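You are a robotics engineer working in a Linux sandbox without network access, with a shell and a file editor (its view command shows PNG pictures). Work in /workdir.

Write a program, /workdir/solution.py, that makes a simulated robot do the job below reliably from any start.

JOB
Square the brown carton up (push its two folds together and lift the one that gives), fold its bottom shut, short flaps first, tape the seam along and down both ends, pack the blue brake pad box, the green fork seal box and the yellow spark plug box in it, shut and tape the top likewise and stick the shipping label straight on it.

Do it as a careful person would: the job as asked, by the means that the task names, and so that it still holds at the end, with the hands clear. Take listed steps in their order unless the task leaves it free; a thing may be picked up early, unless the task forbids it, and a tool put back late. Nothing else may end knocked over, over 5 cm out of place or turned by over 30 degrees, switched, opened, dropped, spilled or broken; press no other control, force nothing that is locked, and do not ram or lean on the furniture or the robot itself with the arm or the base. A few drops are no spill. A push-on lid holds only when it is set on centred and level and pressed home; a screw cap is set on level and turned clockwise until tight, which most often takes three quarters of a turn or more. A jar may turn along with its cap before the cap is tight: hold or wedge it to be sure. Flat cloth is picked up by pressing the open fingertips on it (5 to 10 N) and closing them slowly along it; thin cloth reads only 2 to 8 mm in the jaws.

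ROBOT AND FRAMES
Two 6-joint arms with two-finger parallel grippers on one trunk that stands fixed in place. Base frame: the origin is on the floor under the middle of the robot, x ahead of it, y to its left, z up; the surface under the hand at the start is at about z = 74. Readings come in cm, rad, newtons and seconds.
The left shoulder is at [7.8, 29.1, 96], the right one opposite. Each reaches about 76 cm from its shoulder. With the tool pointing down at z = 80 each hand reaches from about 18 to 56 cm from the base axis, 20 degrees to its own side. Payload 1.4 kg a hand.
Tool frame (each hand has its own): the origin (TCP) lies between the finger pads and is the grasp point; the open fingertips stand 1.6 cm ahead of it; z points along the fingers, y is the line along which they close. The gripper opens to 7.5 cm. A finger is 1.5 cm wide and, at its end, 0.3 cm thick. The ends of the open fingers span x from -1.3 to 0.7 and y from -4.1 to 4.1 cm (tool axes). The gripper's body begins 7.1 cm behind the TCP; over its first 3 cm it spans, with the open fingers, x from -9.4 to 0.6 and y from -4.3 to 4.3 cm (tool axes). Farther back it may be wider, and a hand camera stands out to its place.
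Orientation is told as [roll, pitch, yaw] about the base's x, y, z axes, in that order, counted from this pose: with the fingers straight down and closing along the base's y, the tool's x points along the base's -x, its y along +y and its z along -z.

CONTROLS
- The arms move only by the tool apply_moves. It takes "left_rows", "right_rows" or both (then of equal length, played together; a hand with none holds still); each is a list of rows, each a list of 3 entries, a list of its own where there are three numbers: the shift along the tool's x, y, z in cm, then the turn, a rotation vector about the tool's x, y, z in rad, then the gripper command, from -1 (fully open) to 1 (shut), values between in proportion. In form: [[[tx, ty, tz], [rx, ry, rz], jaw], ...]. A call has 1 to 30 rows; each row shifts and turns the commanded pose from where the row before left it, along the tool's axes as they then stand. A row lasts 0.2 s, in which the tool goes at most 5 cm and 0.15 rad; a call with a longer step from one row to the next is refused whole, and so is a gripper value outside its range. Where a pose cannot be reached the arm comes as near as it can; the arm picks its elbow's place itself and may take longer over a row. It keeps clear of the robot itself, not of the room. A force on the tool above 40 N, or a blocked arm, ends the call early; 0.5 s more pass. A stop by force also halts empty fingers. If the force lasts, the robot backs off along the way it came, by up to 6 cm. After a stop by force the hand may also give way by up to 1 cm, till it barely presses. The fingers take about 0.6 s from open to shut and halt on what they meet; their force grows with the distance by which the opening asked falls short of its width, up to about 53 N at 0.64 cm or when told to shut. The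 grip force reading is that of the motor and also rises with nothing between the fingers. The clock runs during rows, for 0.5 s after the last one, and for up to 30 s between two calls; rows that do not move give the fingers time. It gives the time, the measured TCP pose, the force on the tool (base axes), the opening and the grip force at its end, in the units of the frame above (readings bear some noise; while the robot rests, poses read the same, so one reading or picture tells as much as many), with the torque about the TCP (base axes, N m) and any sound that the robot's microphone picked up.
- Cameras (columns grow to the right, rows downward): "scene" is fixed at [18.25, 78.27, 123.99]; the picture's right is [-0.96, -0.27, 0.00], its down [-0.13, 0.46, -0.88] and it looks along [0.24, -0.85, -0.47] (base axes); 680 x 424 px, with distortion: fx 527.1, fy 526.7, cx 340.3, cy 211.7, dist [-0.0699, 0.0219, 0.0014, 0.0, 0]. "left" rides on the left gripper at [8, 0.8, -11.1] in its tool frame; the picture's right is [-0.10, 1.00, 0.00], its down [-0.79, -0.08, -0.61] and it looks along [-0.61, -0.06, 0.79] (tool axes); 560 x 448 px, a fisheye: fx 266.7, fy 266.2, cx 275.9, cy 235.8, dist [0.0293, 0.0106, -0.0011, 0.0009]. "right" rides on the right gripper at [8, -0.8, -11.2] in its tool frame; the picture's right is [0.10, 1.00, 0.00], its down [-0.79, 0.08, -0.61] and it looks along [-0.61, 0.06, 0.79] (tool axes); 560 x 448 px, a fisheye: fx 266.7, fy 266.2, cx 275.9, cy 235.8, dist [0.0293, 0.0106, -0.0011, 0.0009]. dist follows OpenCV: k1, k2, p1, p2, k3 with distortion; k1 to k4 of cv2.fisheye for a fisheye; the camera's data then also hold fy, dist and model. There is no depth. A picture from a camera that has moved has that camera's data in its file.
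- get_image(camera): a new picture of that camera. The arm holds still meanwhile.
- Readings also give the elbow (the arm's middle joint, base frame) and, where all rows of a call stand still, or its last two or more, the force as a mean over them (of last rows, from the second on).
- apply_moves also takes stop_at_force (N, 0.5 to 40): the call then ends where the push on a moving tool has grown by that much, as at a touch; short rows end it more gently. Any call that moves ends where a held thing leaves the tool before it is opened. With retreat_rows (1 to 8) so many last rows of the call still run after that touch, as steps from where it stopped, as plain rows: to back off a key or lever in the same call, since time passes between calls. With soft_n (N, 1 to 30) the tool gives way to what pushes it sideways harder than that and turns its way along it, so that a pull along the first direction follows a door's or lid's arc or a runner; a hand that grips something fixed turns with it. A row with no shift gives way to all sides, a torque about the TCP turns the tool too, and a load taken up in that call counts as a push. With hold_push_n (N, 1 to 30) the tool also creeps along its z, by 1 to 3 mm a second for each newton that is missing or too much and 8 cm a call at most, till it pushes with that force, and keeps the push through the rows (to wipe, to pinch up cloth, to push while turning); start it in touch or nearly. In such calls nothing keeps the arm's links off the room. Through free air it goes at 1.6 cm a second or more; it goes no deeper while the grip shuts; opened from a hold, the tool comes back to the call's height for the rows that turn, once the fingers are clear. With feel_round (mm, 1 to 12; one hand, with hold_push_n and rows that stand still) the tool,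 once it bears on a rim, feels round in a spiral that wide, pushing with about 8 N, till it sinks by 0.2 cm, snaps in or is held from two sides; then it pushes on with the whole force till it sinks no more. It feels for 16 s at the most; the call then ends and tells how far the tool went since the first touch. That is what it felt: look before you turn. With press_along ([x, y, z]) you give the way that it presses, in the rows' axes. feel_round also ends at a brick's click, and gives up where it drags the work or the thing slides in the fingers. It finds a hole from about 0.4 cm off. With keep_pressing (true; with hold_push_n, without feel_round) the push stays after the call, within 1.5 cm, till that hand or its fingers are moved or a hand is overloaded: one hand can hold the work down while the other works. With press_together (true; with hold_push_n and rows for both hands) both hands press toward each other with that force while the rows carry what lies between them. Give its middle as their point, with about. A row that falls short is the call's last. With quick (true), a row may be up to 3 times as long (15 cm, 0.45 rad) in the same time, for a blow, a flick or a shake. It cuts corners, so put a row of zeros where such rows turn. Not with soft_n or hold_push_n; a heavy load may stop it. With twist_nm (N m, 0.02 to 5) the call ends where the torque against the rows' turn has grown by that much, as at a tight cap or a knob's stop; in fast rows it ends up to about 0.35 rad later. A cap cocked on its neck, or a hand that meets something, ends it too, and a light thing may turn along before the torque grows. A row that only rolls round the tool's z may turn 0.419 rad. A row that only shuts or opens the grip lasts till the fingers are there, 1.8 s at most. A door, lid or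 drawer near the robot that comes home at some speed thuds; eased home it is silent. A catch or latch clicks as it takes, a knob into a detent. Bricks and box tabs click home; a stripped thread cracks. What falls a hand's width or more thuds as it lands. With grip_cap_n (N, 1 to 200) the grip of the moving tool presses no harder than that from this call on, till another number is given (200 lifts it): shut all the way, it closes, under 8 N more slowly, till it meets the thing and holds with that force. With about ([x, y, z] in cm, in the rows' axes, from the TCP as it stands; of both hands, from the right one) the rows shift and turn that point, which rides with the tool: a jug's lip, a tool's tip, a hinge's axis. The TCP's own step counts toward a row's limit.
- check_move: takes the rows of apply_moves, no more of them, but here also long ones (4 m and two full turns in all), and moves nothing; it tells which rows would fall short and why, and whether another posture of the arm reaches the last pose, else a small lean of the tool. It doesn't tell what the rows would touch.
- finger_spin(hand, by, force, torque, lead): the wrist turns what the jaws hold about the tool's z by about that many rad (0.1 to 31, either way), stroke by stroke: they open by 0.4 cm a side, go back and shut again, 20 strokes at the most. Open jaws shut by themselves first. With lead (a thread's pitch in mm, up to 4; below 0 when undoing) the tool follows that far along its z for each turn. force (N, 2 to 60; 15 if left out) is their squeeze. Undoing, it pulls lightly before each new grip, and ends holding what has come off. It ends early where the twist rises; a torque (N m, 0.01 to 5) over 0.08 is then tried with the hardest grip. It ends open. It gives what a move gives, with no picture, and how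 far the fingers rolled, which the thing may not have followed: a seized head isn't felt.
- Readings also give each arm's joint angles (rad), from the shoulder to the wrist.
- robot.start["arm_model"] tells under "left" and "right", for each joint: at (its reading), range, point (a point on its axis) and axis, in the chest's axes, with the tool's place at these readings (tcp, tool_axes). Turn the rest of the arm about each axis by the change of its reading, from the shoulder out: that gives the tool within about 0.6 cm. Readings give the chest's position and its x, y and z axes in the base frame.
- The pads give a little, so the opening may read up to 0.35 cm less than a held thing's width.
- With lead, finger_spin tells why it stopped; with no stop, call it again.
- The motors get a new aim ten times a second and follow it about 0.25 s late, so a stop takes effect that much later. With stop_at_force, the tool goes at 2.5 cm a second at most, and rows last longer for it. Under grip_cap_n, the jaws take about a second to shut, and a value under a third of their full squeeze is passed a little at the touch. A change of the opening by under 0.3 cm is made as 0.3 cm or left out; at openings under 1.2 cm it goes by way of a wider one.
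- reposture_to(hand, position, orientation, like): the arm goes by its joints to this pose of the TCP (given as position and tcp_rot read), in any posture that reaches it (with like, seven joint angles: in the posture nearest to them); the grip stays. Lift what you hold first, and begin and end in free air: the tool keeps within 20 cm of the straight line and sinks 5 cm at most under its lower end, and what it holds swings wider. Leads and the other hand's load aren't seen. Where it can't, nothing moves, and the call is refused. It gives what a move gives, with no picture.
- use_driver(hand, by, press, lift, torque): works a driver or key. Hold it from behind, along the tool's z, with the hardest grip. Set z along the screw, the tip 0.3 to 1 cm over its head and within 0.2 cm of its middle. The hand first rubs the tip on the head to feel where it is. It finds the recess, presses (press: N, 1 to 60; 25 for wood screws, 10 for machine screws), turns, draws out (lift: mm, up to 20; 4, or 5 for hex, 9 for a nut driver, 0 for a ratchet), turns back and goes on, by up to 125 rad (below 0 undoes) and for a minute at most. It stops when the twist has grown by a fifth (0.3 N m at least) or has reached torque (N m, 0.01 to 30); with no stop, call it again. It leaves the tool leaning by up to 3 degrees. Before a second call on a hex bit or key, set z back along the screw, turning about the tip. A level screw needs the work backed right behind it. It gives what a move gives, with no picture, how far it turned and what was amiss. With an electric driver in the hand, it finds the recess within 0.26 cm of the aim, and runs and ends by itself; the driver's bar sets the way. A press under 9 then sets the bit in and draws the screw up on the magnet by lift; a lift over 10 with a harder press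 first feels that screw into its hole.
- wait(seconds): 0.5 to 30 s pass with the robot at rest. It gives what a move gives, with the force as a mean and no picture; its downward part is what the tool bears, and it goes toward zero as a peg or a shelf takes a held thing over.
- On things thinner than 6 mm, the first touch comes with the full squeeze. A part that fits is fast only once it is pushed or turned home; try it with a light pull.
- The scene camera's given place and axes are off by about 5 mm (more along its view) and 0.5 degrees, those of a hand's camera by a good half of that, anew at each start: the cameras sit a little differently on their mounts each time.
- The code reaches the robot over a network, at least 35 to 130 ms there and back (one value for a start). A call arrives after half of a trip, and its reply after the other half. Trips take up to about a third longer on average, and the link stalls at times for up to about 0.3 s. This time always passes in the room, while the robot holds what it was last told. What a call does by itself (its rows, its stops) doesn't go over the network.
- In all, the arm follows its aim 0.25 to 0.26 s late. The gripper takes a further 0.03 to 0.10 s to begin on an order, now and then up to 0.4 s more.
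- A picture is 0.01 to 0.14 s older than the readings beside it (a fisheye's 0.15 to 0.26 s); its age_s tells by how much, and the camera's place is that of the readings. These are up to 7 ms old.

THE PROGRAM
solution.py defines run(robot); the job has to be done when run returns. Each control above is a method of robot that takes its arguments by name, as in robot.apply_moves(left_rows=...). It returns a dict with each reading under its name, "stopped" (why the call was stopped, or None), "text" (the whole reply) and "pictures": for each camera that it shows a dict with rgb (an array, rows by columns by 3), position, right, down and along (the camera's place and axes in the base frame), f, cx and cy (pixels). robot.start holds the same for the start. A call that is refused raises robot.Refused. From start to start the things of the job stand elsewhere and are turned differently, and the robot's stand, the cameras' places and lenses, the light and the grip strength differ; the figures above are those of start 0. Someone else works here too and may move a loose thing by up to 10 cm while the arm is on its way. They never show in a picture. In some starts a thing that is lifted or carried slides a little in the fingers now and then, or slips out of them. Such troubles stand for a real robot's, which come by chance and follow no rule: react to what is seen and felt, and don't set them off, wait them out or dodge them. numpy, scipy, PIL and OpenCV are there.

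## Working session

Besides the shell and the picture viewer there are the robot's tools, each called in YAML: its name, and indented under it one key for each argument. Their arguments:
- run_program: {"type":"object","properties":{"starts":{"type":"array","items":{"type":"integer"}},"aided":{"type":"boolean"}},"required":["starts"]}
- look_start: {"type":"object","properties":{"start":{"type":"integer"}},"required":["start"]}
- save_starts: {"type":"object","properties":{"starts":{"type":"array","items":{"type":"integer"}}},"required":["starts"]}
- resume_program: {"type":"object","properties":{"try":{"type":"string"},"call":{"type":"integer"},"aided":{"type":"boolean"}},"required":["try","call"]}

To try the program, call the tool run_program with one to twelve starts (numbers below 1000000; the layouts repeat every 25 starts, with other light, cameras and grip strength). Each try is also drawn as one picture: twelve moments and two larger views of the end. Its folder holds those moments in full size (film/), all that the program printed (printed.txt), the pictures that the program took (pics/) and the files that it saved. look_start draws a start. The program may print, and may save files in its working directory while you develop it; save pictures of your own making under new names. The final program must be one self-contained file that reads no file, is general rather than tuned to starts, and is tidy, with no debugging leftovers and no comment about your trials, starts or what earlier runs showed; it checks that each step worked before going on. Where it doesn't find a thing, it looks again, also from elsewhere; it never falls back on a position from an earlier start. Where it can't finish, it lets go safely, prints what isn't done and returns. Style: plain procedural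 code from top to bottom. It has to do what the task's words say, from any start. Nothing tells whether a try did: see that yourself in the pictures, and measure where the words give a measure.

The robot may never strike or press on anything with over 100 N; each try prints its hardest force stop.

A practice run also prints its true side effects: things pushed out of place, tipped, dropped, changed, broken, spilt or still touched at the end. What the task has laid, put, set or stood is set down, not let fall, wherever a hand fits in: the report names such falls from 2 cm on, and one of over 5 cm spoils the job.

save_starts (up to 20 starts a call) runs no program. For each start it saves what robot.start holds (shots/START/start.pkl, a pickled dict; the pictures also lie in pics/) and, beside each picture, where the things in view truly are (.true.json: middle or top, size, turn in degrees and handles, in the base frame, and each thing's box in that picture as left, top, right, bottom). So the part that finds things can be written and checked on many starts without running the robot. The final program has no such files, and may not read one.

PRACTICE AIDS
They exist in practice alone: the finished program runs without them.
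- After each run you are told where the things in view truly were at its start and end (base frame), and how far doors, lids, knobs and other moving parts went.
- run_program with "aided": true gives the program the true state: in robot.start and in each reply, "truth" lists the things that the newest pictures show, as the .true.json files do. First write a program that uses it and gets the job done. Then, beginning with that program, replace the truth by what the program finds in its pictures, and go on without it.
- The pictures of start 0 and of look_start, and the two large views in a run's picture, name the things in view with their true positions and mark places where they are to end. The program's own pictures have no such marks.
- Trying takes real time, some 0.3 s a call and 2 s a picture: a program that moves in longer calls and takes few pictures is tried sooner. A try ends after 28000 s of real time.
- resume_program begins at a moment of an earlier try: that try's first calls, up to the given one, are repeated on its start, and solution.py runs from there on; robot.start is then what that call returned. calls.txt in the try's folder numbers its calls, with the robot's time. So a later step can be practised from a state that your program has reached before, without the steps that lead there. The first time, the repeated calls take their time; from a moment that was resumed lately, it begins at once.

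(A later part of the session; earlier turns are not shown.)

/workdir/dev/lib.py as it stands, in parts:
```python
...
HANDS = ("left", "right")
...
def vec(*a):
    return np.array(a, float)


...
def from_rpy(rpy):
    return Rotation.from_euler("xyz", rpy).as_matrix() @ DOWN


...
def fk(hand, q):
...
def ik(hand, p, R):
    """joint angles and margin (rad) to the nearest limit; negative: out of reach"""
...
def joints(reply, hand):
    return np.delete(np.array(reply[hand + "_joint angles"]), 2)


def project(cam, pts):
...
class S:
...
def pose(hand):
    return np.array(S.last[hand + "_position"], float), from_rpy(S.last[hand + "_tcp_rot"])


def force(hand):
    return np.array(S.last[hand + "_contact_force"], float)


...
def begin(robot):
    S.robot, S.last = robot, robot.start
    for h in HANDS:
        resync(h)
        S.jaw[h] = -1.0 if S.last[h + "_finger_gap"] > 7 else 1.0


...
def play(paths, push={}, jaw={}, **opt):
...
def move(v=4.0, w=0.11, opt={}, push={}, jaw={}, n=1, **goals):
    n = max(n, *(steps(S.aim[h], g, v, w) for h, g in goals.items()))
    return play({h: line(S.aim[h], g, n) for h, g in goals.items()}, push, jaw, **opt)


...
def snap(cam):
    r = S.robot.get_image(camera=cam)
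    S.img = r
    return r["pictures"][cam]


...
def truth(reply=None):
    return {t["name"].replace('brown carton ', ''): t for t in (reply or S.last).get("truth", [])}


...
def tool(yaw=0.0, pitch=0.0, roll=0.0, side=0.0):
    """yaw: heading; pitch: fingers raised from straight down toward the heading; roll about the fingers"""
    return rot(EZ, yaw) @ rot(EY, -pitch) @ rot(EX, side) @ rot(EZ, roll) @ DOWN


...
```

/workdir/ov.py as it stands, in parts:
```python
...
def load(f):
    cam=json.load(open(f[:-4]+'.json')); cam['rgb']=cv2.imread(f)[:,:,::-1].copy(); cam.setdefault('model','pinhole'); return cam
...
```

```bash
cd /workdir; ls; ls runs | tail -5; cat dev/lib.py
```

```text
__pycache__
dev
last.sh
mk.sh
mont.py
ov.py
pics
pnp.py
runs
shots
solution.py
start0
t1.py
t2.py
t3.py
t4.py
t5.py
t6.py
t7.py
t8.py
v
023_start9
024_start9
025_start34
025_start9
026_start9
import math
import re
import time
import cv2
import numpy as np
from scipy.spatial.transform import Rotation, Slerp
from scipy.optimize import least_squares
np.set_printoptions(precision=2, suppress=True, linewidth=170)

HANDS = ("left", "right")
DOWN = np.diag([-1.0, 1.0, -1.0])
EX, EY, EZ = np.eye(3)
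rad = math.radians
deg = math.degrees


def vec(*a):
    return np.array(a, float)


def unit(v):
    return np.asarray(v, float) / np.linalg.norm(v)


def rot(axis, degrees):
    return Rotation.from_rotvec(unit(axis) * rad(degrees)).as_matrix()


def rotvec(R):
    return Rotation.from_matrix(R).as_rotvec()


def from_rpy(rpy):
    return Rotation.from_euler("xyz", rpy).as_matrix() @ DOWN


def to_rpy(R):
    return Rotation.from_matrix(R @ DOWN).as_euler("xyz")


def frame(z, y=None, x=None):
    z = unit(z)
    if y is not None:
        y = unit(np.asarray(y, float) - z * np.dot(z, y))
        return np.column_stack([np.cross(y, z), y, z])
    x = unit(np.asarray(x, float) - z * np.dot(z, x))
    return np.column_stack([x, np.cross(z, x), z])


LIM = np.array([[-2.583, 3.019], [-1.536, 2.059], [0.035, 3.054], [-1.536, 1.536], [0.035, 3.107], [-2.059, 2.059]])
L1, L2, A2 = 26.4, math.hypot(24.5, 6.0), math.atan2(6.0, 24.5)


def fk(hand, q):
    s = 1 if hand == "left" else -1
    R = rot(EZ, -s * deg(q[0]))
    p = vec(6, 30 * s, 96) + R @ vec(2, 0, 0)
    pts = [p]
    R = R @ rot(EY, deg(q[1]))
    p = p + R @ vec(0, 0, 26.4)
    pts.append(p)
    R = R @ rot(EY, deg(q[2]) - 90)
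    p = p + R @ vec(24.5, 0, 6)
    pts.append(p)
    R = R @ rot(EY, deg(q[3]) - 90)
    p = p + R @ vec(0, 0, -7.4)
    pts.append(p)
    R = R @ rot(EX, s * (deg(q[4]) - 90)) @ rot(EZ, s * deg(q[5]))
    return p + R @ vec(-4.4, 0, -16.63), R @ DOWN, pts


def ik(hand, p, R):
    """joint angles and margin (rad) to the nearest limit; negative: out of reach"""
    s = 1 if hand == "left" else -1
    w = p - R @ vec(4.4, 0, 16.63) - vec(6, 30 * s, 96)
    yaw = math.atan2(w[1], w[0])
    M = rot(EZ, -deg(yaw)) @ R @ DOWN
    pitch, side, roll = Rotation.from_matrix(M).as_euler("YXZ")
    r = math.hypot(w[0], w[1]) - 2 + 7.4 * math.sin(pitch)
    h = w[2] + 7.4 * math.cos(pitch)
    d = math.hypot(r, h)
    c = (d * d - L1 * L1 - L2 * L2) / (2 * L1 * L2)
    bend = math.acos(max(-1, min(1, c)))
    q1 = math.atan2(r, h) - math.atan2(L2 * math.sin(bend), L1 + L2 * math.cos(bend))
    q2 = bend + A2
    q = vec(-s * yaw, q1, q2, pitch - q1 - q2 + math.pi, math.pi / 2 + s * side, s * roll)
    margin = min(np.min(q - LIM[:, 0]), np.min(LIM[:, 1] - q), (L1 + L2 - d) / 10)
    return q, margin


def joints(reply, hand):
    return np.delete(np.array(reply[hand + "_joint angles"]), 2)


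def project(cam, pts):
    d = np.atleast_2d(pts) - np.array(cam["position"])
    c = d @ np.array([cam["right"], cam["down"], cam["along"]]).T
    k = cam["dist"]
    if cam["model"] == "fisheye":
        r = np.hypot(c[:, 0], c[:, 1]) + 1e-9
        t = np.arctan2(r, c[:, 2])
        g = t * (1 + k[0] * t**2 + k[1] * t**4 + k[2] * t**6 + k[3] * t**8) / r
        x, y = c[:, 0] * g, c[:, 1] * g
    else:
        z = np.maximum(c[:, 2], 1e-3)
        a, b = c[:, 0] / z, c[:, 1] / z
        r2 = np.minimum(a * a + b * b, 1.5)
        g = 1 + k[0] * r2 + k[1] * r2**2 + k[4] * r2**3
        x = a * g + 2 * k[2] * a * b + k[3] * (r2 + 2 * a * a)
        y = b * g + k[2] * (r2 + 2 * b * b) + 2 * k[3] * a * b
    return np.column_stack([cam["f"] * x + cam["cx"], cam["fy"] * y + cam["cy"]])


def rays(cam, px):
    px = np.atleast_2d(np.asarray(px, float))
    x, y = (px[:, 0] - cam["cx"]) / cam["f"], (px[:, 1] - cam["cy"]) / cam["fy"]
    k = cam["dist"]
    if cam["model"] == "fisheye":
        r = np.hypot(x, y) + 1e-9
        t = r.copy()
        for _ in range(12):
            t = r / (1 + k[0] * t**2 + k[1] * t**4 + k[2] * t**6 + k[3] * t**8)
        c = np.column_stack([np.sin(t) * x / r, np.sin(t) * y / r, np.cos(t)])
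    else:
        a, b = x.copy(), y.copy()
        for _ in range(12):
            r2 = a * a + b * b
            g = 1 + k[0] * r2 + k[1] * r2**2 + k[4] * r2**3
            a, b = (x - 2 * k[2] * a * b - k[3] * (r2 + 2 * a * a)) / g, (y - k[2] * (r2 + 2 * b * b) - 2 * k[3] * a * b) / g
        c = np.column_stack([a, b, np.ones_like(a)])
        c /= np.linalg.norm(c, axis=1)[:, None]
    return c @ np.array([cam["right"], cam["down"], cam["along"]])


def on_plane(cam, px, z):
    d = rays(cam, px)
    o = np.array(cam["position"])
    return o + d * ((z - o[2]) / d[:, 2])[:, None]


class S:
    robot = None
    last = None
    cmd = {}    # pose last commanded
    aim = {}    # pose last wanted
    lag = {}    # side of each joint's friction band, -1..1
    trim = {}   # joint offsets that make up for sag
    jaw = {}
    push = {}   # (force, point in tool axes) that the hand is to exert


def friction(q):
    """how far each joint trails its aim; it grows with the weight that the joint bears"""
    fore = math.sin(q[1] + q[2] - A2)
    hand = math.sin(q[1] + q[2] + q[3] - math.pi)
    return np.radians([0.38, 0.3 + 0.11 * abs(6.2 * math.sin(q[1]) + 5.2 * fore - 1.1 * hand), 0.8, 0.6 + 0.5 * abs(hand), 0.75, 0.65])


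SAG = np.radians([0, -0.1, -0.2, 0, 0, 0])


def pose(hand):
    return np.array(S.last[hand + "_position"], float), from_rpy(S.last[hand + "_tcp_rot"])


def force(hand):
    return np.array(S.last[hand + "_contact_force"], float)


def resync(h):
    S.cmd[h] = S.aim[h] = pose(h)
    S.lag[h], S.trim[h], S.push[h] = np.zeros(6), np.zeros(6), np.zeros(3)


def begin(robot):
    S.robot, S.last = robot, robot.start
    for h in HANDS:
        resync(h)
        S.jaw[h] = -1.0 if S.last[h + "_finger_gap"] > 7 else 1.0


def line(a, b, n):
    w = rotvec(a[1].T @ b[1])
    return [(a[0] + (b[0] - a[0]) * i / n, a[1] @ Rotation.from_rotvec(w * i / n).as_matrix()) for i in range(1, n + 1)]


def steps(a, b, v, w):
    return max(1, math.ceil(max(np.linalg.norm(b[0] - a[0]) / v, np.linalg.norm(rotvec(a[1].T @ b[1])) / w)))


STIFFNESS = vec(80, 80, 80, 10, 10, 10)
TIP = vec(-0.3, 0, 1.6)


def deflection(h, q, f, point):
    """how far the joints must be aimed past q for the hand to exert f at a point (tool axes)"""
    at = [p + R @ point for p, R, _ in [fk(h, q + d) for d in np.vstack([np.zeros(6), 1e-4 * np.eye(6)])]]
    return (np.array(at[1:]) - at[0]) @ f * 100 / STIFFNESS


def commands(h, path, push=None):
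    out, q0 = [], ik(h, *S.aim[h])[0]
    f0 = S.push[h]
    S.push[h] = f1 = f0 if push is None else np.asarray(push, float)
    for i, goal in enumerate(path):
        f = f0 + (f1 - f0) * (i + 1) / len(path)
        q, m = ik(h, *goal)
        if m < 0.01:
            raise RuntimeError(f"out of reach {h} {goal[0]} {q} {m:.2f}")
        S.lag[h] = np.clip(S.lag[h] + (q - q0) / rad(0.25), -1, 1)
        S.trim[h] = S.trim[h] * np.exp(-np.abs(q - q0) / rad(8))
        q0 = q
        c = q + S.lag[h] * friction(q) + SAG + S.trim[h] + (deflection(h, q, f, TIP) if f.any() else 0)
        c = np.clip(c, LIM[:, 0] + 0.01, LIM[:, 1] - 0.01)
        c[2] = max(c[2], A2 + 0.12)
        out.append(fk(h, c)[:2])
    S.aim[h] = path[-1]
    return out


def play(paths, push={}, jaw={}, **opt):
    n = max(len(p) for p in paths.values())
    jaws = {h: np.linspace(S.jaw[h], jaw.get(h, S.jaw[h]), n + 1)[1:] for h in paths}
    S.jaw.update(jaw)
    aims = {h: (p + [p[-1]] * n)[:n] for h, p in paths.items()}
    track = {h: [(S.cmd[h], S.aim[h])] for h in paths}
    cmds = {h: commands(h, aims[h], push.get(h)) for h in paths}
    rows = {h: [] for h in paths}
    for i in range(n):
        k = max(steps(S.cmd[h], cmds[h][i], 4.85, 0.145) for h in paths)
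        for h in paths:
            for q, Q in line(S.cmd[h], cmds[h][i], k):
                p, R = S.cmd[h]
                t, w = (R.T @ (q - p)).round(2), rotvec(R.T @ Q).round(3)
                t, w = t * (np.linalg.norm(t) > 0.045), w * (np.linalg.norm(w) > 0.0025)
                rows[h].append([t.tolist(), w.tolist(), float(jaws[h][i])])
                S.cmd[h] = (p + R @ t, R @ Rotation.from_rotvec(w).as_matrix())
                track[h].append((S.cmd[h], aims[h][i]))
    n = len(rows[h])
    for k in range(0, n, 30):
        S.last = S.robot.apply_moves(**{h + "_rows": r[k:k + 30] for h, r in rows.items()}, **opt)
        if 'short' in S.last['text']:
            log('SHORT', S.last['text'][:300])
        if S.last["stopped"]:
            log("STOP", S.last["stopped"])
            found = re.search(r"row (\d+)", S.last["stopped"])
            row = min(n, k + (int(found.group(1)) if found else 30))
            for h in paths:
                if "measured one" in S.last["stopped"]:
                    resync(h)
                    continue
                i = min(range(k, row + 1), key=lambda i: np.linalg.norm(track[h][i][0][0] - pose(h)[0]))
                S.cmd[h], S.aim[h] = track[h][i]
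            return False
    return True


def move(v=4.0, w=0.11, opt={}, push={}, jaw={}, n=1, **goals):
    n = max(n, *(steps(S.aim[h], g, v, w) for h, g in goals.items()))
    return play({h: line(S.aim[h], g, n) for h, g in goals.items()}, push, jaw, **opt)


def settle(*hands, rounds=3, tol=0.2):
    for _ in range(rounds):
        todo = []
        for h in hands:
            p, R = pose(h)
            if np.linalg.norm(p - S.aim[h][0]) > tol or np.linalg.norm(rotvec(R.T @ S.aim[h][1])) > tol * 0.1:
                todo.append(h)
                e = ik(h, *S.aim[h])[0] - joints(S.last, h)
                off = np.abs(e) > np.radians([0.12, 0.12, 0.15, 0.25, 0.25, 0.5])
                S.trim[h] = np.where(off & (S.lag[h] * np.sign(e) > 0.9), S.trim[h] + 0.8 * e, S.trim[h])
                S.lag[h] = np.where(off, np.sign(e), S.lag[h])
        if not todo:
            return
        play({h: [S.aim[h]] * 2 for h in todo})


def grip(hand, jaw, **opt):
    S.jaw[hand] = jaw
    S.last = S.robot.apply_moves(**{hand + "_rows": [[[0, 0, 0], [0, 0, 0], jaw]] * 2}, **opt)


def snap(cam):
    r = S.robot.get_image(camera=cam)
    S.img = r
    return r["pictures"][cam]


def log(*a):
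    with open('log.txt', 'a') as f:
        print(*a, file=f)


def showq(tag="", hands=HANDS):
    for h in hands:
        log(f"{tag:8s}{h[0]} cmd-meas", np.degrees(ik(h, *S.cmd[h])[0] - joints(S.last, h)).round(1), 'lag', S.lag[h].round(1), 'trim', np.degrees(S.trim[h]).round(1), 'F', force(h))


def show(tag="", hands=HANDS):
    for h in hands:
        p, R = pose(h)
        log(f"{tag:8s}{h[0]} t={S.last['time']:.1f} p={p.round(1)} e={(p - S.aim[h][0]).round(1)} er={np.degrees(rotvec(R @ S.aim[h][1].T)).round(1)} F={force(h)} gap={S.last[h + '_finger_gap']} gf={S.last[h + '_grip_force']}")


def truth(reply=None):
    return {t["name"].replace('brown carton ', ''): t for t in (reply or S.last).get("truth", [])}


def tc(tag='', reply=None):
    T = truth(reply)
    c = T.get('brown carton')
    log(f'{tag:8s}', c and (c['centre'], c['yaw'], c['tilt']), ' '.join(f"{''.join(w[0] for w in k.split())}={t['now']:.0f}" for k, t in sorted(T.items(), key=lambda k: k[0].split()[::-1]) if 'now' in t))


CAM_AT = {"left": vec(8, 0.8, -11.1), "right": vec(8, -0.8, -11.2)}


def tool(yaw=0.0, pitch=0.0, roll=0.0, side=0.0):
    """yaw: heading; pitch: fingers raised from straight down toward the heading; roll about the fingers"""
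    return rot(EZ, yaw) @ rot(EY, -pitch) @ rot(EX, side) @ rot(EZ, roll) @ DOWN


def cam_pose(hand, at, target, up=EZ):
    """tool pose that puts the hand camera at `at`, with the target in the free upper part of its picture"""
    look = unit(vec(-0.15, 0, 1))
    a = frame(look, y=EY)
    b = frame(np.asarray(target, float) - at, x=-np.asarray(up, float))
    R = b @ a.T
    return np.asarray(at, float) - R @ CAM_AT[hand], R


def go(h, p, R, **k):
    q, m = ik(h, p, R)
    if m < 0.02:
        log('MARGIN', h, p, q, m)
    ok = move(**{h: (np.asarray(p, float), R)}, **k)
    show('', [h])
    return ok


def at_tip(p, R):
    return np.asarray(p, float) - R @ vec(-0.3, 0, 1.6), R
```

```bash
cd /workdir; cat dev/th.py dev/sq.py dev/e1.py; cat mk.sh last.sh mont.py ov.py pnp.py
```

```text
def th(tag):
    T = truth()
    c = T.get('brown carton') or dict(centre=0, yaw=0, tilt=0)
    log(f'{tag:8s}', c['centre'], c['yaw'], c['tilt'], ' '.join(f"{''.join(w[0] for w in k.split())}={t['now']:.1f}" for k, t in sorted(T.items(), key=lambda k: k[0].split()[::-1]) if 'now' in t and abs(t['now']) > 0.3 and k not in ('back wall', 'right wall')),
        'L', (pose('left')[0] + pose('left')[1] @ TIP).round(1), 'R', (pose('right')[0] + pose('right')[1] @ TIP).round(1), force('left'), force('right'))
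    return (T.get('left wall') or T.get('right wall'))['now']


def at(p, R, point):
    return np.asarray(p, float) - R @ np.asarray(point, float), R


def pt(h, point):
    p, R = pose(h)
    return p + R @ point


def square(xc, yc, over=(90,), gap=0.75):
    S.jaw['left'] = 1
    S.jaw['right'] = 1 - gap / 3.75
    RL = tool(25, 5, 0, -40)
    PL = vec(0.6, 0, 1.6)
    RR = lambda s: tool(-20, 4, 0, s)
    PR = vec(0.6, -gap / 2, 1.6)
    x = xc - 2
    s0 = 45
    move(left=at((x, yc+12, 84), RL, PL), right=at((x, yc-28.5, 84), RR(s0), PR))
    move(v=1.5, left=at((x, yc+12, 76.5), RL, PL), right=at((x, yc-28.5, 76.5), RR(s0), PR)); th('above')
    move(v=0.3, left=at((x, yc+12, 73.3), RL, PL), right=at((x, yc-28.5, 73.3), RR(s0), PR))
    zl, zr = pt('left', PL)[2], pt('right', PR)[2]
    log('table', pt('left', PL), pt('right', PR), S.last['right_finger_gap'])
    move(n=4, left=at((x, yc+12, zl), RL, PL), right=at((x, yc-28.5, zr), RR(s0), PR), push=dict(left=(0, 0, -6), right=(0, 2, -2.5)))
    ya = pt('left', PL)[1] + 0.7
    move(v=0.4, right=at((x, ya-37, zr), RR(s0), PR), push=dict(right=(0, 6, -2.5))); th('in')
    for F, z in ((14, 0.2), (24, 0.8), (24, 2.5)):
        move(n=4, left=S.aim['left'], right=at((x, ya-37, zr + z), RR(s0), PR), push=dict(left=(0, -F * 0.8, -7), right=(0, F, 0.03 * F))); th('F')
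    by = ya - 22
    arc = lambda a, r=15.0: at((x, by - r * math.cos(rad(a)) - 0.8, zr - 0.5 + r * math.sin(rad(a))), RR(s0), PR)
    move(n=4, left=S.aim['left'], right=arc(18), push=dict(left=(0, -8, -6), right=(0, 8, 1)))
    if th('a18') < 5:
        return
    def sweep(a0, a1):
        n = int(abs(a1 - a0) / 4) + 1
        play(dict(right=[arc(a) for a in np.linspace(a0, a1, n + 1)[1:]])); th('a%d' % a1)
    move(n=5, left=S.aim['left'], right=arc(30), push=dict(left=(0, -4, -5), right=(0, 4, 1))); th('a30')
    move(n=5, left=S.aim['left'], right=arc(45), push=dict(left=(0, -1, -5), right=(0, 1, 1))); th('a45')
    a = 45
    for b in over:
        sweep(a, b); a = b

def run(robot):
    begin(robot)
    xc, yc = 48, -12
    S.jaw['left'] = 1
    RL = tool(25, 5, 0, -40)
    PL = vec(0.6, 0, 1.6)
    x = xc - 2
    move(left=at((x, yc+12, 84), RL, PL))
    for dy in (12, 13, 14):
        move(v=1.5, left=at((x, yc+dy, 76.5), RL, PL)); th('above')
        move(v=0.3, left=at((x, yc+dy, 73.3), RL, PL)); th('down')
        log(pt('left', PL), np.degrees(rotvec(pose('left')[1] @ RL.T)))
        snap('left')
    snap('scene')
#!/bin/bash
cat dev/lib.py "$@" > solution.py; python3 -m py_compile solution.py
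#!/bin/bash
ls -d /workdir/runs/* | sort | tail -1
import sys,cv2,glob,numpy as np
# mont.py out cols scale files...
out,cols,sc=sys.argv[1],int(sys.argv[2]),float(sys.argv[3])
fs=sys.argv[4:]
ims=[]
for f in fs:
    im=cv2.imread(f)
    im=cv2.resize(im,None,fx=sc,fy=sc,interpolation=cv2.INTER_CUBIC if sc>1 else cv2.INTER_AREA)
    cv2.putText(im,f.split('/')[-1][:-4],(3,14),0,0.5,(0,255,0),1)
    ims.append(im)
H=max(i.shape[0] for i in ims);W=max(i.shape[1] for i in ims)
rows=(len(ims)+cols-1)//cols
M=np.zeros((rows*H,cols*W,3),np.uint8)
for k,im in enumerate(ims):
    M[k//cols*H:k//cols*H+im.shape[0],k%cols*W:k%cols*W+im.shape[1]]=im
cv2.imwrite(out,M)
import sys, json, cv2, numpy as np
sys.path.insert(0,'/workdir/dev')
from lib import *
def load(f):
    cam=json.load(open(f[:-4]+'.json')); cam['rgb']=cv2.imread(f)[:,:,::-1].copy(); cam.setdefault('model','pinhole'); return cam
def draw(cam,segs,sc=2,col=(0,255,255),im=None):
    if im is None: im=cv2.resize(cam['rgb'][:,:,::-1],None,fx=sc,fy=sc,interpolation=cv2.INTER_CUBIC)
    for a,b in segs:
        P=(project(cam,np.linspace(a,b,20))+0.5)*sc-0.5
        cv2.polylines(im,[np.round(P*16).astype(np.int32)],False,col,1,cv2.LINE_AA,4)
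    return im
def box(c,size,yaw):
    R=rot(EZ,yaw); P=lambda *s: np.array(c)+R@(np.array(s)*size/2)
    out=[]
    for i in range(3):
        for a in (-1,1):
            for b in (-1,1):
                s=[a,b]; s.insert(i,-1); t=[a,b]; t.insert(i,1); out.append((P(*s),P(*t)))
    return out
from ov import *
def corners(t):
    if 'size' in t and 'centre' in t and t['name'].endswith(('box','label')) :
        return np.array([p for s in box(t['centre'],np.array(t['size']),t['yaw']) for p in np.linspace(*s,7)])
def moved(cam,x,tip):
    R=Rotation.from_rotvec(x[3:]).as_matrix(); c=dict(cam)
    c['position']=tip+x[:3]+R@(np.array(cam['position'])-tip)
    for k in ('right','down','along'): c[k]=R@np.array(cam[k])
    return c
```

View /workdir/start0/pics/000_scene.png

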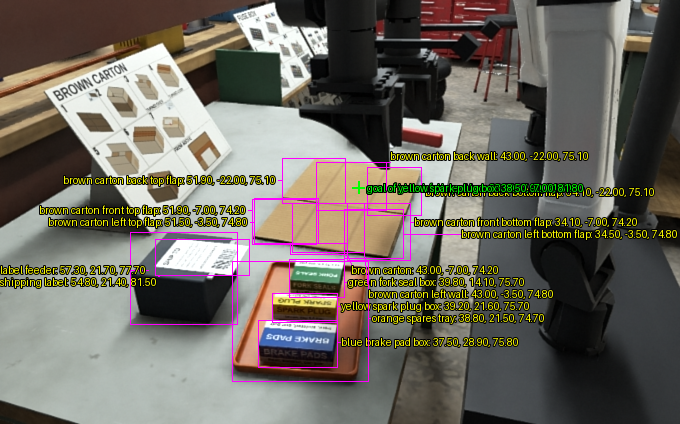

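```bash
cd /workdir; cat > dev/e2.py <<'EOF'

import pickle
def cam_of(h, p, R, ref):
    p0, R0 = np.array(S.robot.start[h + '_position']), from_rpy(S.robot.start[h + '_tcp_rot'])
    c = dict(ref)
    c['position'] = p + R @ R0.T @ (np.array(ref['position']) - p0)
    for k in ('right', 'down', 'along'):
        c[k] = R @ R0.T @ np.array(ref[k])
    return c

def jmove(h, q1):
    q0 = ik(h, *S.aim[h])[0]
    n = max(2, int(np.abs(q1 - q0).max() / 0.08) + 1)
    play({h: [fk(h, q0 + (q1 - q0) * i / n)[:2] for i in range(1, n + 1)] + [fk(h, q1)[:2]] * 3})

def run(robot):
    begin(robot)
    T = truth()
    xc, yc = T['brown carton']['centre'][:2]
    rng = np.random.default_rng(1)
    C = np.array([(xc + a * 12.6, yc - 7.5 + b * 18.5, 74.5) for a in (-1, 1) for b in (-1, 1)])
    park = dict(left=(vec(22, 42, 105), tool(30)), right=(vec(22, -48, 105), tool(-30)))
    move(**park)
    data = [('scene', None, {k: v for k, v in snap('scene').items()}, S.img.get('truth'))]
    for h in HANDS:
        ref = robot.start['pictures'][h]
        s = 1 if h == 'left' else -1
        k = 0
        while k < 36:
            p = vec(rng.uniform(25, 58), yc - 7.5 + rng.uniform(-25, 25), rng.uniform(88, 106))
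            R = tool(rng.uniform(-60, 60), rng.uniform(-25, 45), rng.uniform(-80, 80), rng.uniform(-45, 45))
            q, m = ik(h, p, R)
            if m < 0.15: continue
            px = project(cam_of(h, p, R, ref), C)
            ins = (px[:, 0] > 15) & (px[:, 0] < 545) & (px[:, 1] > 15) & (px[:, 1] < 430)
            if ins.sum() < 4: continue
            q0 = ik(h, *S.aim[h])[0]
            if min(fk(h, q0 + (q - q0) * t)[0][2] for t in np.linspace(0, 1, 12)) < 87: continue
            if max(fk(h, q0 + (q - q0) * t)[0][0] for t in np.linspace(0, 1, 12)) > xc + 16: continue
            q0 = ik(h, *S.aim[h])[0]
            jmove(h, q)
            c = snap(h)
            data.append((h, dict(q=joints(S.last, h), p=pose(h), dq=q - q0, cmd=ik(h, *S.cmd[h])[0], F=force(h)), dict(c), S.img.get('truth')))
            k += 1
        jmove(h, ik(h, *park[h])[0])
    pickle.dump((data, T, robot.start['arm_model']), open('cal.pkl', 'wb'))
EOF
./mk.sh dev/th.py dev/e2.py; python3 - <<'EOF'
import pickle
s=pickle.load(open('/workdir/shots/0/start.pkl','rb'))
print(s.keys()); print({k:v for k,v in s['pictures']['left'].items() if k!='rgb'})
print(s['arm_model']['left'])
import json
print(open('/workdir/shots/0/pics/000_scene.true.json').read()[:6000])
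EOF
```

```text
dict_keys(['stopped', 'text', 'time', 'left_position', 'left_tcp_rot', 'left_contact_force', 'left_wrist_torque', 'left_finger_gap', 'left_grip_force', 'left_joint angles', 'left_elbow', 'right_position', 'right_tcp_rot', 'right_contact_force', 'right_wrist_torque', 'right_finger_gap', 'right_grip_force', 'right_joint angles', 'right_elbow', 'chest position', 'chest axes', 'pictures', 'arm_model'])
{'position': array([ 20.69,  17.94, 111.01]), 'right': array([ 0.108 ,  0.9942, -0.0042]), 'down': array([ 0.7847, -0.0826,  0.6144]), 'along': array([ 0.6104, -0.0696, -0.789 ]), 'f': 266.7, 'cx': 275.9, 'cy': 235.8, 'fy': 266.2, 'dist': array([ 0.0293,  0.0106, -0.0011,  0.0009]), 'model': 'fisheye', 'age_s': 0.174}
{'at': [0.44733, 0.10856, 0.0, 1.63502, 1.39469, 1.56957, 0.43686], 'range': [[-2.58309, 3.01942], [-1.53589, 2.05949], [0.0, 0.0], [0.03491, 3.05433], [-1.53589, 1.53589], [0.03491, 3.10669], [-2.05949, 2.05949]], 'point': [[6.0, 30.0, -4.09], [7.8, 29.13, 0.0], [7.8, 29.13, 0.0], [10.38, 27.89, 26.24], [33.07, 17.01, 27.94], [36.66, 15.29, 20.55], [33.1, 16.99, 17.01]], 'axis': [[0.0, 0.0, -1.0], [0.4326, 0.9016, 0.0], [0.0, 0.0, 0.0], [0.4326, 0.9016, 0.0], [0.4326, 0.9016, 0.0], [0.9016, -0.4326, 0.0031], [-0.0023, 0.0025, 1.0]], 'slides': [False, False, False, False, False, False, False], 'tcp': [28.73, 17.0, 3.9], 'tool_axes': [[-0.9999, 0.0106, -0.0023], [0.0106, 0.9999, -0.0025], [0.0023, -0.0025, -1.0]]}
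{"time_s": 0.0, "things": [{"name": "brown carton", "centre": [43.0, -7.0, 74.2], "size": [22.0, 10.1, 0.4], "yaw": -90.0, "tilt": 0, "foot_top_z": [74.0, 74.3], "box": [290, 243, 347, 254]}, {"name": "blue brake pad box", "centre": [37.5, 28.9, 75.8], "size": [9.5, 5.0, 2.8], "yaw": 10.0, "tilt": 0, "foot_top_z": [74.4, 77.2], "box": [258, 320, 337, 367]}, {"name": "brown carton inside", "top": [38.5, -7.0, 81.8], "size": [20.8, 13.8], "yaw": -90.0}, {"name": "green fork seal box", "centre": [39.8, 14.1, 75.7], "size": [7.5, 5.6, 2.6], "yaw": 9.0, "tilt": 0, "foot_top_z": [74.4, 77.0], "box": [289, 259, 344, 297]}, {"name": "yellow spark plug box", "centre": [39.2, 21.6, 75.7], "size": [9.0, 2.6, 2.6], "yaw": 11.0, "tilt": 0, "foot_top_z": [74.4, 77.0], "box": [272, 293, 337, 322]}, {"name": "shipping label", "centre": [54.8, 21.4, 81.5], "size": [7.6, 11.4, 0.0], "yaw": -84.0, "tilt": 0, "foot_top_z": [81.4, 81.6], "box": [155, 239, 249, 275]}, {"name": "brown carton left bottom flap", "centre": [34.5, -3.5, 74.8], "handles": [[31.5, -5.9, 74.9]], "moves": "turns", "axis": [0.0, -1.0, 0.03], "pivot": [38.3, -3.5, 74.8], "now": 0.0, "shut_open": [90.0, 0.0], "box": [344, 209, 403, 258]}, {"name": "brown carton front bottom flap", "centre": [34.1, -7.0, 74.2], "handles": [[31.1, -3.4, 74.2]], "moves": "turns", "axis": [0.0, 1.0, 0.0], "pivot": [37.9, -7.0, 74.2], "now": 0.0, "shut_open": [90.0, 0.0], "box": [347, 203, 410, 260]}, {"name": "orange spares tray", "centre": [38.8, 21.5, 74.7], "size": [24.0, 16.0, 1.4], "yaw": -80.0, "tilt": 0, "foot_top_z": [74.0, 75.4], "box": [232, 261, 368, 381]}, {"name": "brown carton left wall", "centre": [43.0, -3.5, 74.8], "moves": "turns", "axis": [-1.0, 0.0, 0.0], "pivot": [43.0, -11.0, 74.9], "now": 2.0, "shut_open": [90.0, 0.0],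 "box": [292, 203, 364, 252]}, {"name": "brown carton back bottom flap", "centre": [34.1, -22.0, 75.1], "handles": [[31.1, -25.6, 75.1]], "moves": "turns", "axis": [0.0, -1.0, 0.0], "pivot": [37.9, -22.0, 75.1], "now": 0.0, "shut_open": [90.0, 0.0], "box": [367, 167, 421, 215]}, {"name": "brown carton back wall", "centre": [43.0, -22.0, 75.1], "moves": "turns", "axis": [-1.0, 0.0, 0.0], "pivot": [43.0, -33.0, 74.9], "now": 178.0, "shut_open": [90.0, 0.0], "box": [316, 162, 386, 210]}, {"name": "brown carton left top flap", "centre": [51.5, -3.5, 74.8], "handles": [[54.5, -3.5, 74.8]], "moves": "turns", "axis": [0.0, 1.0, -0.03], "pivot": [47.7, -3.5, 74.8], "now": 0.0, "shut_open": [90.0, 0.0], "box": [254, 198, 318, 243]}, {"name": "brown carton front top flap", "centre": [51.9, -7.0, 74.2], "handles": [[54.9, -7.0, 74.2]], "moves": "turns", "axis": [0.0, -1.0, 0.0], "pivot": [48.1, -7.0, 74.2], "now": 0.0, "shut_open": [90.0, 0.0], "box": [252, 199, 316, 244]}, {"name": "label feeder", "centre": [57.3, 21.7, 77.7], "size": [12.0, 11.8, 7.5], "yaw": -84.0, "tilt": 0, "foot_top_z": [74.0, 81.5], "box": [130, 232, 237, 324]}, {"name": "brown carton back top flap", "centre": [51.9, -22.0, 75.1], "handles": [[54.9, -22.0, 75.1]], "moves": "turns", "axis": [0.0, 1.0, 0.0], "pivot": [48.1, -22.0, 75.1], "now": 0.0, "shut_open": [90.0, 0.0], "box": [282, 158, 345, 203]}]}
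```

run_program:
  starts: [0,1]
  aided: true

```text
start 0: the program crashed; ended at 0 s after 0 calls; force stops 0; side effects: none; picture: runs/027_start0/film.png
truly, at the start (base frame, cm): brown carton middle [43.0, -7.0, 74.2], turned -90.0 degrees; blue brake pad box middle [37.5, 28.9, 75.8], turned 10.0 degrees; brown carton inside top [38.5, -7.0, 81.8], turned -90.0 degrees; green fork seal box middle [39.8, 14.1, 75.7], turned 9.0 degrees; yellow spark plug box middle [39.2, 21.6, 75.7], turned 11.0 degrees; shipping label middle [54.8, 21.4, 81.5], turned -84.0 degrees; brown carton left bottom flap middle [34.5, -3.5, 74.8], turned to 0.0 degrees (shut 90.0, open 0.0); brown carton front bottom flap middle [34.1, -7.0, 74.2], turned to 0.0 degrees (shut 90.0, open 0.0); orange spares tray middle [38.8, 21.5, 74.7], turned -80.0 degrees; brown carton left wall middle [43.0, -3.5, 74.8], turned to 2.0 degrees (shut 90.0, open 0.0); brown carton back bottom flap middle [34.1, -22.0, 75.1], turned to 0.0 degrees (shut 90.0, open 0.0); brown carton back wall middle [43.0, -22.0, 75.1], turned to 178.0 degrees (shut 90.0, open 0.0); brown carton left top flap middle [51.5, -3.5, 74.8], turned to 0.0 degrees (shut 90.0, open 0.0); brown carton front top flap middle [51.9, -7.0, 74.2], turned to 0.0 degrees (shut 90.0, open 0.0); label feeder middle [57.3, 21.7, 77.7], turned -84.0 degrees; brown carton back top flap middle [51.9, -22.0, 75.1], turned to 0.0 degrees (shut 90.0, open 0.0)
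truly, at the end (base frame, cm): brown carton middle [43.0, -7.0, 74.2], turned -90.0 degrees; blue brake pad box middle [37.5, 28.9, 75.8], turned 10.0 degrees; brown carton inside top [38.5, -7.0, 81.8], turned -90.0 degrees; green fork seal box middle [39.8, 14.1, 75.7], turned 9.0 degrees; yellow spark plug box middle [39.2, 21.6, 75.7], turned 11.0 degrees; shipping label middle [54.8, 21.4, 81.5], turned -84.0 degrees; brown carton left bottom flap middle [34.5, -3.5, 74.8], turned to 0.0 degrees (shut 90.0, open 0.0); brown carton front bottom flap middle [34.1, -7.0, 74.2], turned to 0.0 degrees (shut 90.0, open 0.0); orange spares tray middle [38.8, 21.5, 74.7], turned -80.0 degrees; brown carton left wall middle [43.0, -3.5, 74.8], turned to 2.0 degrees (shut 90.0, open 0.0); brown carton back bottom flap middle [34.1, -22.0, 75.1], turned to 0.0 degrees (shut 90.0, open 0.0); brown carton back wall middle [43.0, -22.0, 75.1], turned to 178.0 degrees (shut 90.0, open 0.0); brown carton left top flap middle [51.5, -3.5, 74.8], turned to 0.0 degrees (shut 90.0, open 0.0); brown carton front top flap middle [51.9, -7.0, 74.2], turned to 0.0 degrees (shut 90.0, open 0.0); label feeder middle [57.3, 21.7, 77.7], turned -84.0 degrees; brown carton back top flap middle [51.9, -22.0, 75.1], turned to 0.0 degrees (shut 90.0, open 0.0)
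truly, parts that move: brown carton left bottom flap turns from 90 (shut) to 0 (open) degrees: 0 at the start, 0 to 0 on the way, 0 at the end; brown carton front bottom flap turns from 90 (shut) to 0 (open) degrees: 0 at the start, 0 to 0 on the way, 0 at the end; brown carton left wall turns from 90 (shut) to 0 (open) degrees: 2 at the start, 2 to 2 on the way, 2 at the end; brown carton back bottom flap turns from 90 (shut) to 0 (open) degrees: 0 at the start, 0 to 0 on the way, 0 at the end; brown carton back wall turns from 90 (shut) to 0 (open) degrees: 178 at the start, 178 to 178 on the way, 178 at the end; brown carton left top flap turns from 90 (shut) to 0 (open) degrees: 0 at the start, 0 to 0 on the way, 0 at the end; brown carton front top flap turns from 90 (shut) to 0 (open) degrees: 0 at the start, 0 to 0 on the way, 0 at the end; brown carton back top flap turns from 90 (shut) to 0 (open) degrees: 0 at the start, 0 to 0 on the way, 0 at the end
Traceback (most recent call last):
  File "solution.py", line 379, in run
    move(**park)
    ~~~~^^^^^^^^
  File "solution.py", line 260, in move
    return play({h: line(S.aim[h], g, n) for h, g in goals.items()}, push, jaw, **opt)
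  File "solution.py", line 227, in play
    cmds = {h: commands(h, aims[h], push.get(h)) for h in paths}
               ~~~~~~~~^^^^^^^^^^^^^^^^^^^^^^^^^
  File "solution.py", line 209, in commands
    raise RuntimeError(f"out of reach {h} {goal[0]} {q} {m:.2f}")
RuntimeError: out of reach left [ 24.45  32.91 103.14] [-0.19 -0.14  1.75  1.53  1.57  0.14] 0.01

start 1: the program crashed; ended at 0 s after 0 calls; force stops 0; side effects: none; picture: runs/027_start1/film.png
truly, at the start (base frame, cm): brown carton middle [48.0, -12.0, 74.2], turned -90.0 degrees; blue brake pad box middle [46.6, 25.2, 75.8], turned -9.0 degrees; brown carton inside top [43.5, -12.0, 81.8], turned -90.0 degrees; green fork seal box middle [43.9, 10.5, 75.7], turned -10.0 degrees; yellow spark plug box middle [45.8, 17.7, 75.7], turned -8.0 degrees; shipping label middle [59.9, 13.0, 81.5], turned -90.0 degrees; brown carton left bottom flap middle [39.5, -8.5, 74.8], turned to 0.0 degrees (shut 90.0, open 0.0); brown carton front bottom flap middle [39.1, -12.0, 74.2], turned to 0.0 degrees (shut 90.0, open 0.0); brown carton left wall middle [48.0, -8.5, 74.8], turned to 2.0 degrees (shut 90.0, open 0.0); brown carton back bottom flap middle [39.1, -27.0, 75.1], turned to 0.0 degrees (shut 90.0, open 0.0); brown carton right bottom flap middle [39.5, -30.5, 74.4], turned to -0.0 degrees (shut 90.0, open 0.0); brown carton back wall middle [48.0, -27.0, 75.1], turned to 178.0 degrees (shut 90.0, open 0.0); brown carton left top flap middle [56.5, -8.5, 74.8], turned to 0.0 degrees (shut 90.0, open 0.0); brown carton front top flap middle [56.9, -12.0, 74.2], turned to 0.0 degrees (shut 90.0, open 0.0); brown carton right wall middle [48.0, -30.5, 74.4], turned to 2.0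 degrees (shut 90.0, open 0.0); brown carton back top flap middle [56.9, -27.0, 75.1], turned to 0.0 degrees (shut 90.0, open 0.0)
truly, at the end (base frame, cm): brown carton middle [48.0, -12.0, 74.2], turned -90.0 degrees; blue brake pad box middle [46.6, 25.2, 75.8], turned -9.0 degrees; brown carton inside top [43.5, -12.0, 81.8], turned -90.0 degrees; green fork seal box middle [43.9, 10.5, 75.7], turned -10.0 degrees; yellow spark plug box middle [45.8, 17.7, 75.7], turned -8.0 degrees; shipping label middle [59.9, 13.0, 81.5], turned -90.0 degrees; brown carton left bottom flap middle [39.5, -8.5, 74.8], turned to 0.0 degrees (shut 90.0, open 0.0); brown carton front bottom flap middle [39.1, -12.0, 74.2], turned to 0.0 degrees (shut 90.0, open 0.0); brown carton left wall middle [48.0, -8.5, 74.8], turned to 2.0 degrees (shut 90.0, open 0.0); brown carton back bottom flap middle [39.1, -27.0, 75.1], turned to 0.0 degrees (shut 90.0, open 0.0); brown carton right bottom flap middle [39.5, -30.5, 74.4], turned to -0.0 degrees (shut 90.0, open 0.0); brown carton back wall middle [48.0, -27.0, 75.1], turned to 178.0 degrees (shut 90.0, open 0.0); brown carton left top flap middle [56.5, -8.5, 74.8], turned to 0.0 degrees (shut 90.0, open 0.0); brown carton front top flap middle [56.9, -12.0, 74.2], turned to 0.0 degrees (shut 90.0, open 0.0); brown carton right wall middle [48.0, -30.5, 74.4], turned to 2.0 degrees (shut 90.0, open 0.0); brown carton back top flap middle [56.9, -27.0, 75.1], turned to 0.0 degrees (shut 90.0, open 0.0)
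truly, parts that move: brown carton left bottom flap turns from 90 (shut) to 0 (open) degrees: 0 at the start, 0 to 0 on the way, 0 at the end; brown carton front bottom flap turns from 90 (shut) to 0 (open) degrees: 0 at the start, 0 to 0 on the way, 0 at the end; brown carton left wall turns from 90 (shut) to 0 (open) degrees: 2 at the start, 2 to 2 on the way, 2 at the end; brown carton back bottom flap turns from 90 (shut) to 0 (open) degrees: 0 at the start, 0 to 0 on the way, 0 at the end; brown carton right bottom flap turns from 90 (shut) to 0 (open) degrees: -0 at the start, -0 to -0 on the way, -0 at the end; brown carton back wall turns from 90 (shut) to 0 (open) degrees: 178 at the start, 178 to 178 on the way, 178 at the end; brown carton left top flap turns from 90 (shut) to 0 (open) degrees: 0 at the start, 0 to 0 on the way, 0 at the end; brown carton front top flap turns from 90 (shut) to 0 (open) degrees: 0 at the start, 0 to 0 on the way, 0 at the end
Traceback (most recent call last):
  File "solution.py", line 379, in run
    move(**park)
    ~~~~^^^^^^^^
  File "solution.py", line 260, in move
    return play({h: line(S.aim[h], g, n) for h, g in goals.items()}, push, jaw, **opt)
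  File "solution.py", line 227, in play
    cmds = {h: commands(h, aims[h], push.get(h)) for h in paths}
               ~~~~~~~~^^^^^^^^^^^^^^^^^^^^^^^^^
  File "solution.py", line 209, in commands
    raise RuntimeError(f"out of reach {h} {goal[0]} {q} {m:.2f}")
RuntimeError: out of reach left [ 22.64  42.97 103.8 ] [-0.62 -0.05  1.64  1.55  1.57 -0.19] -0.01
```

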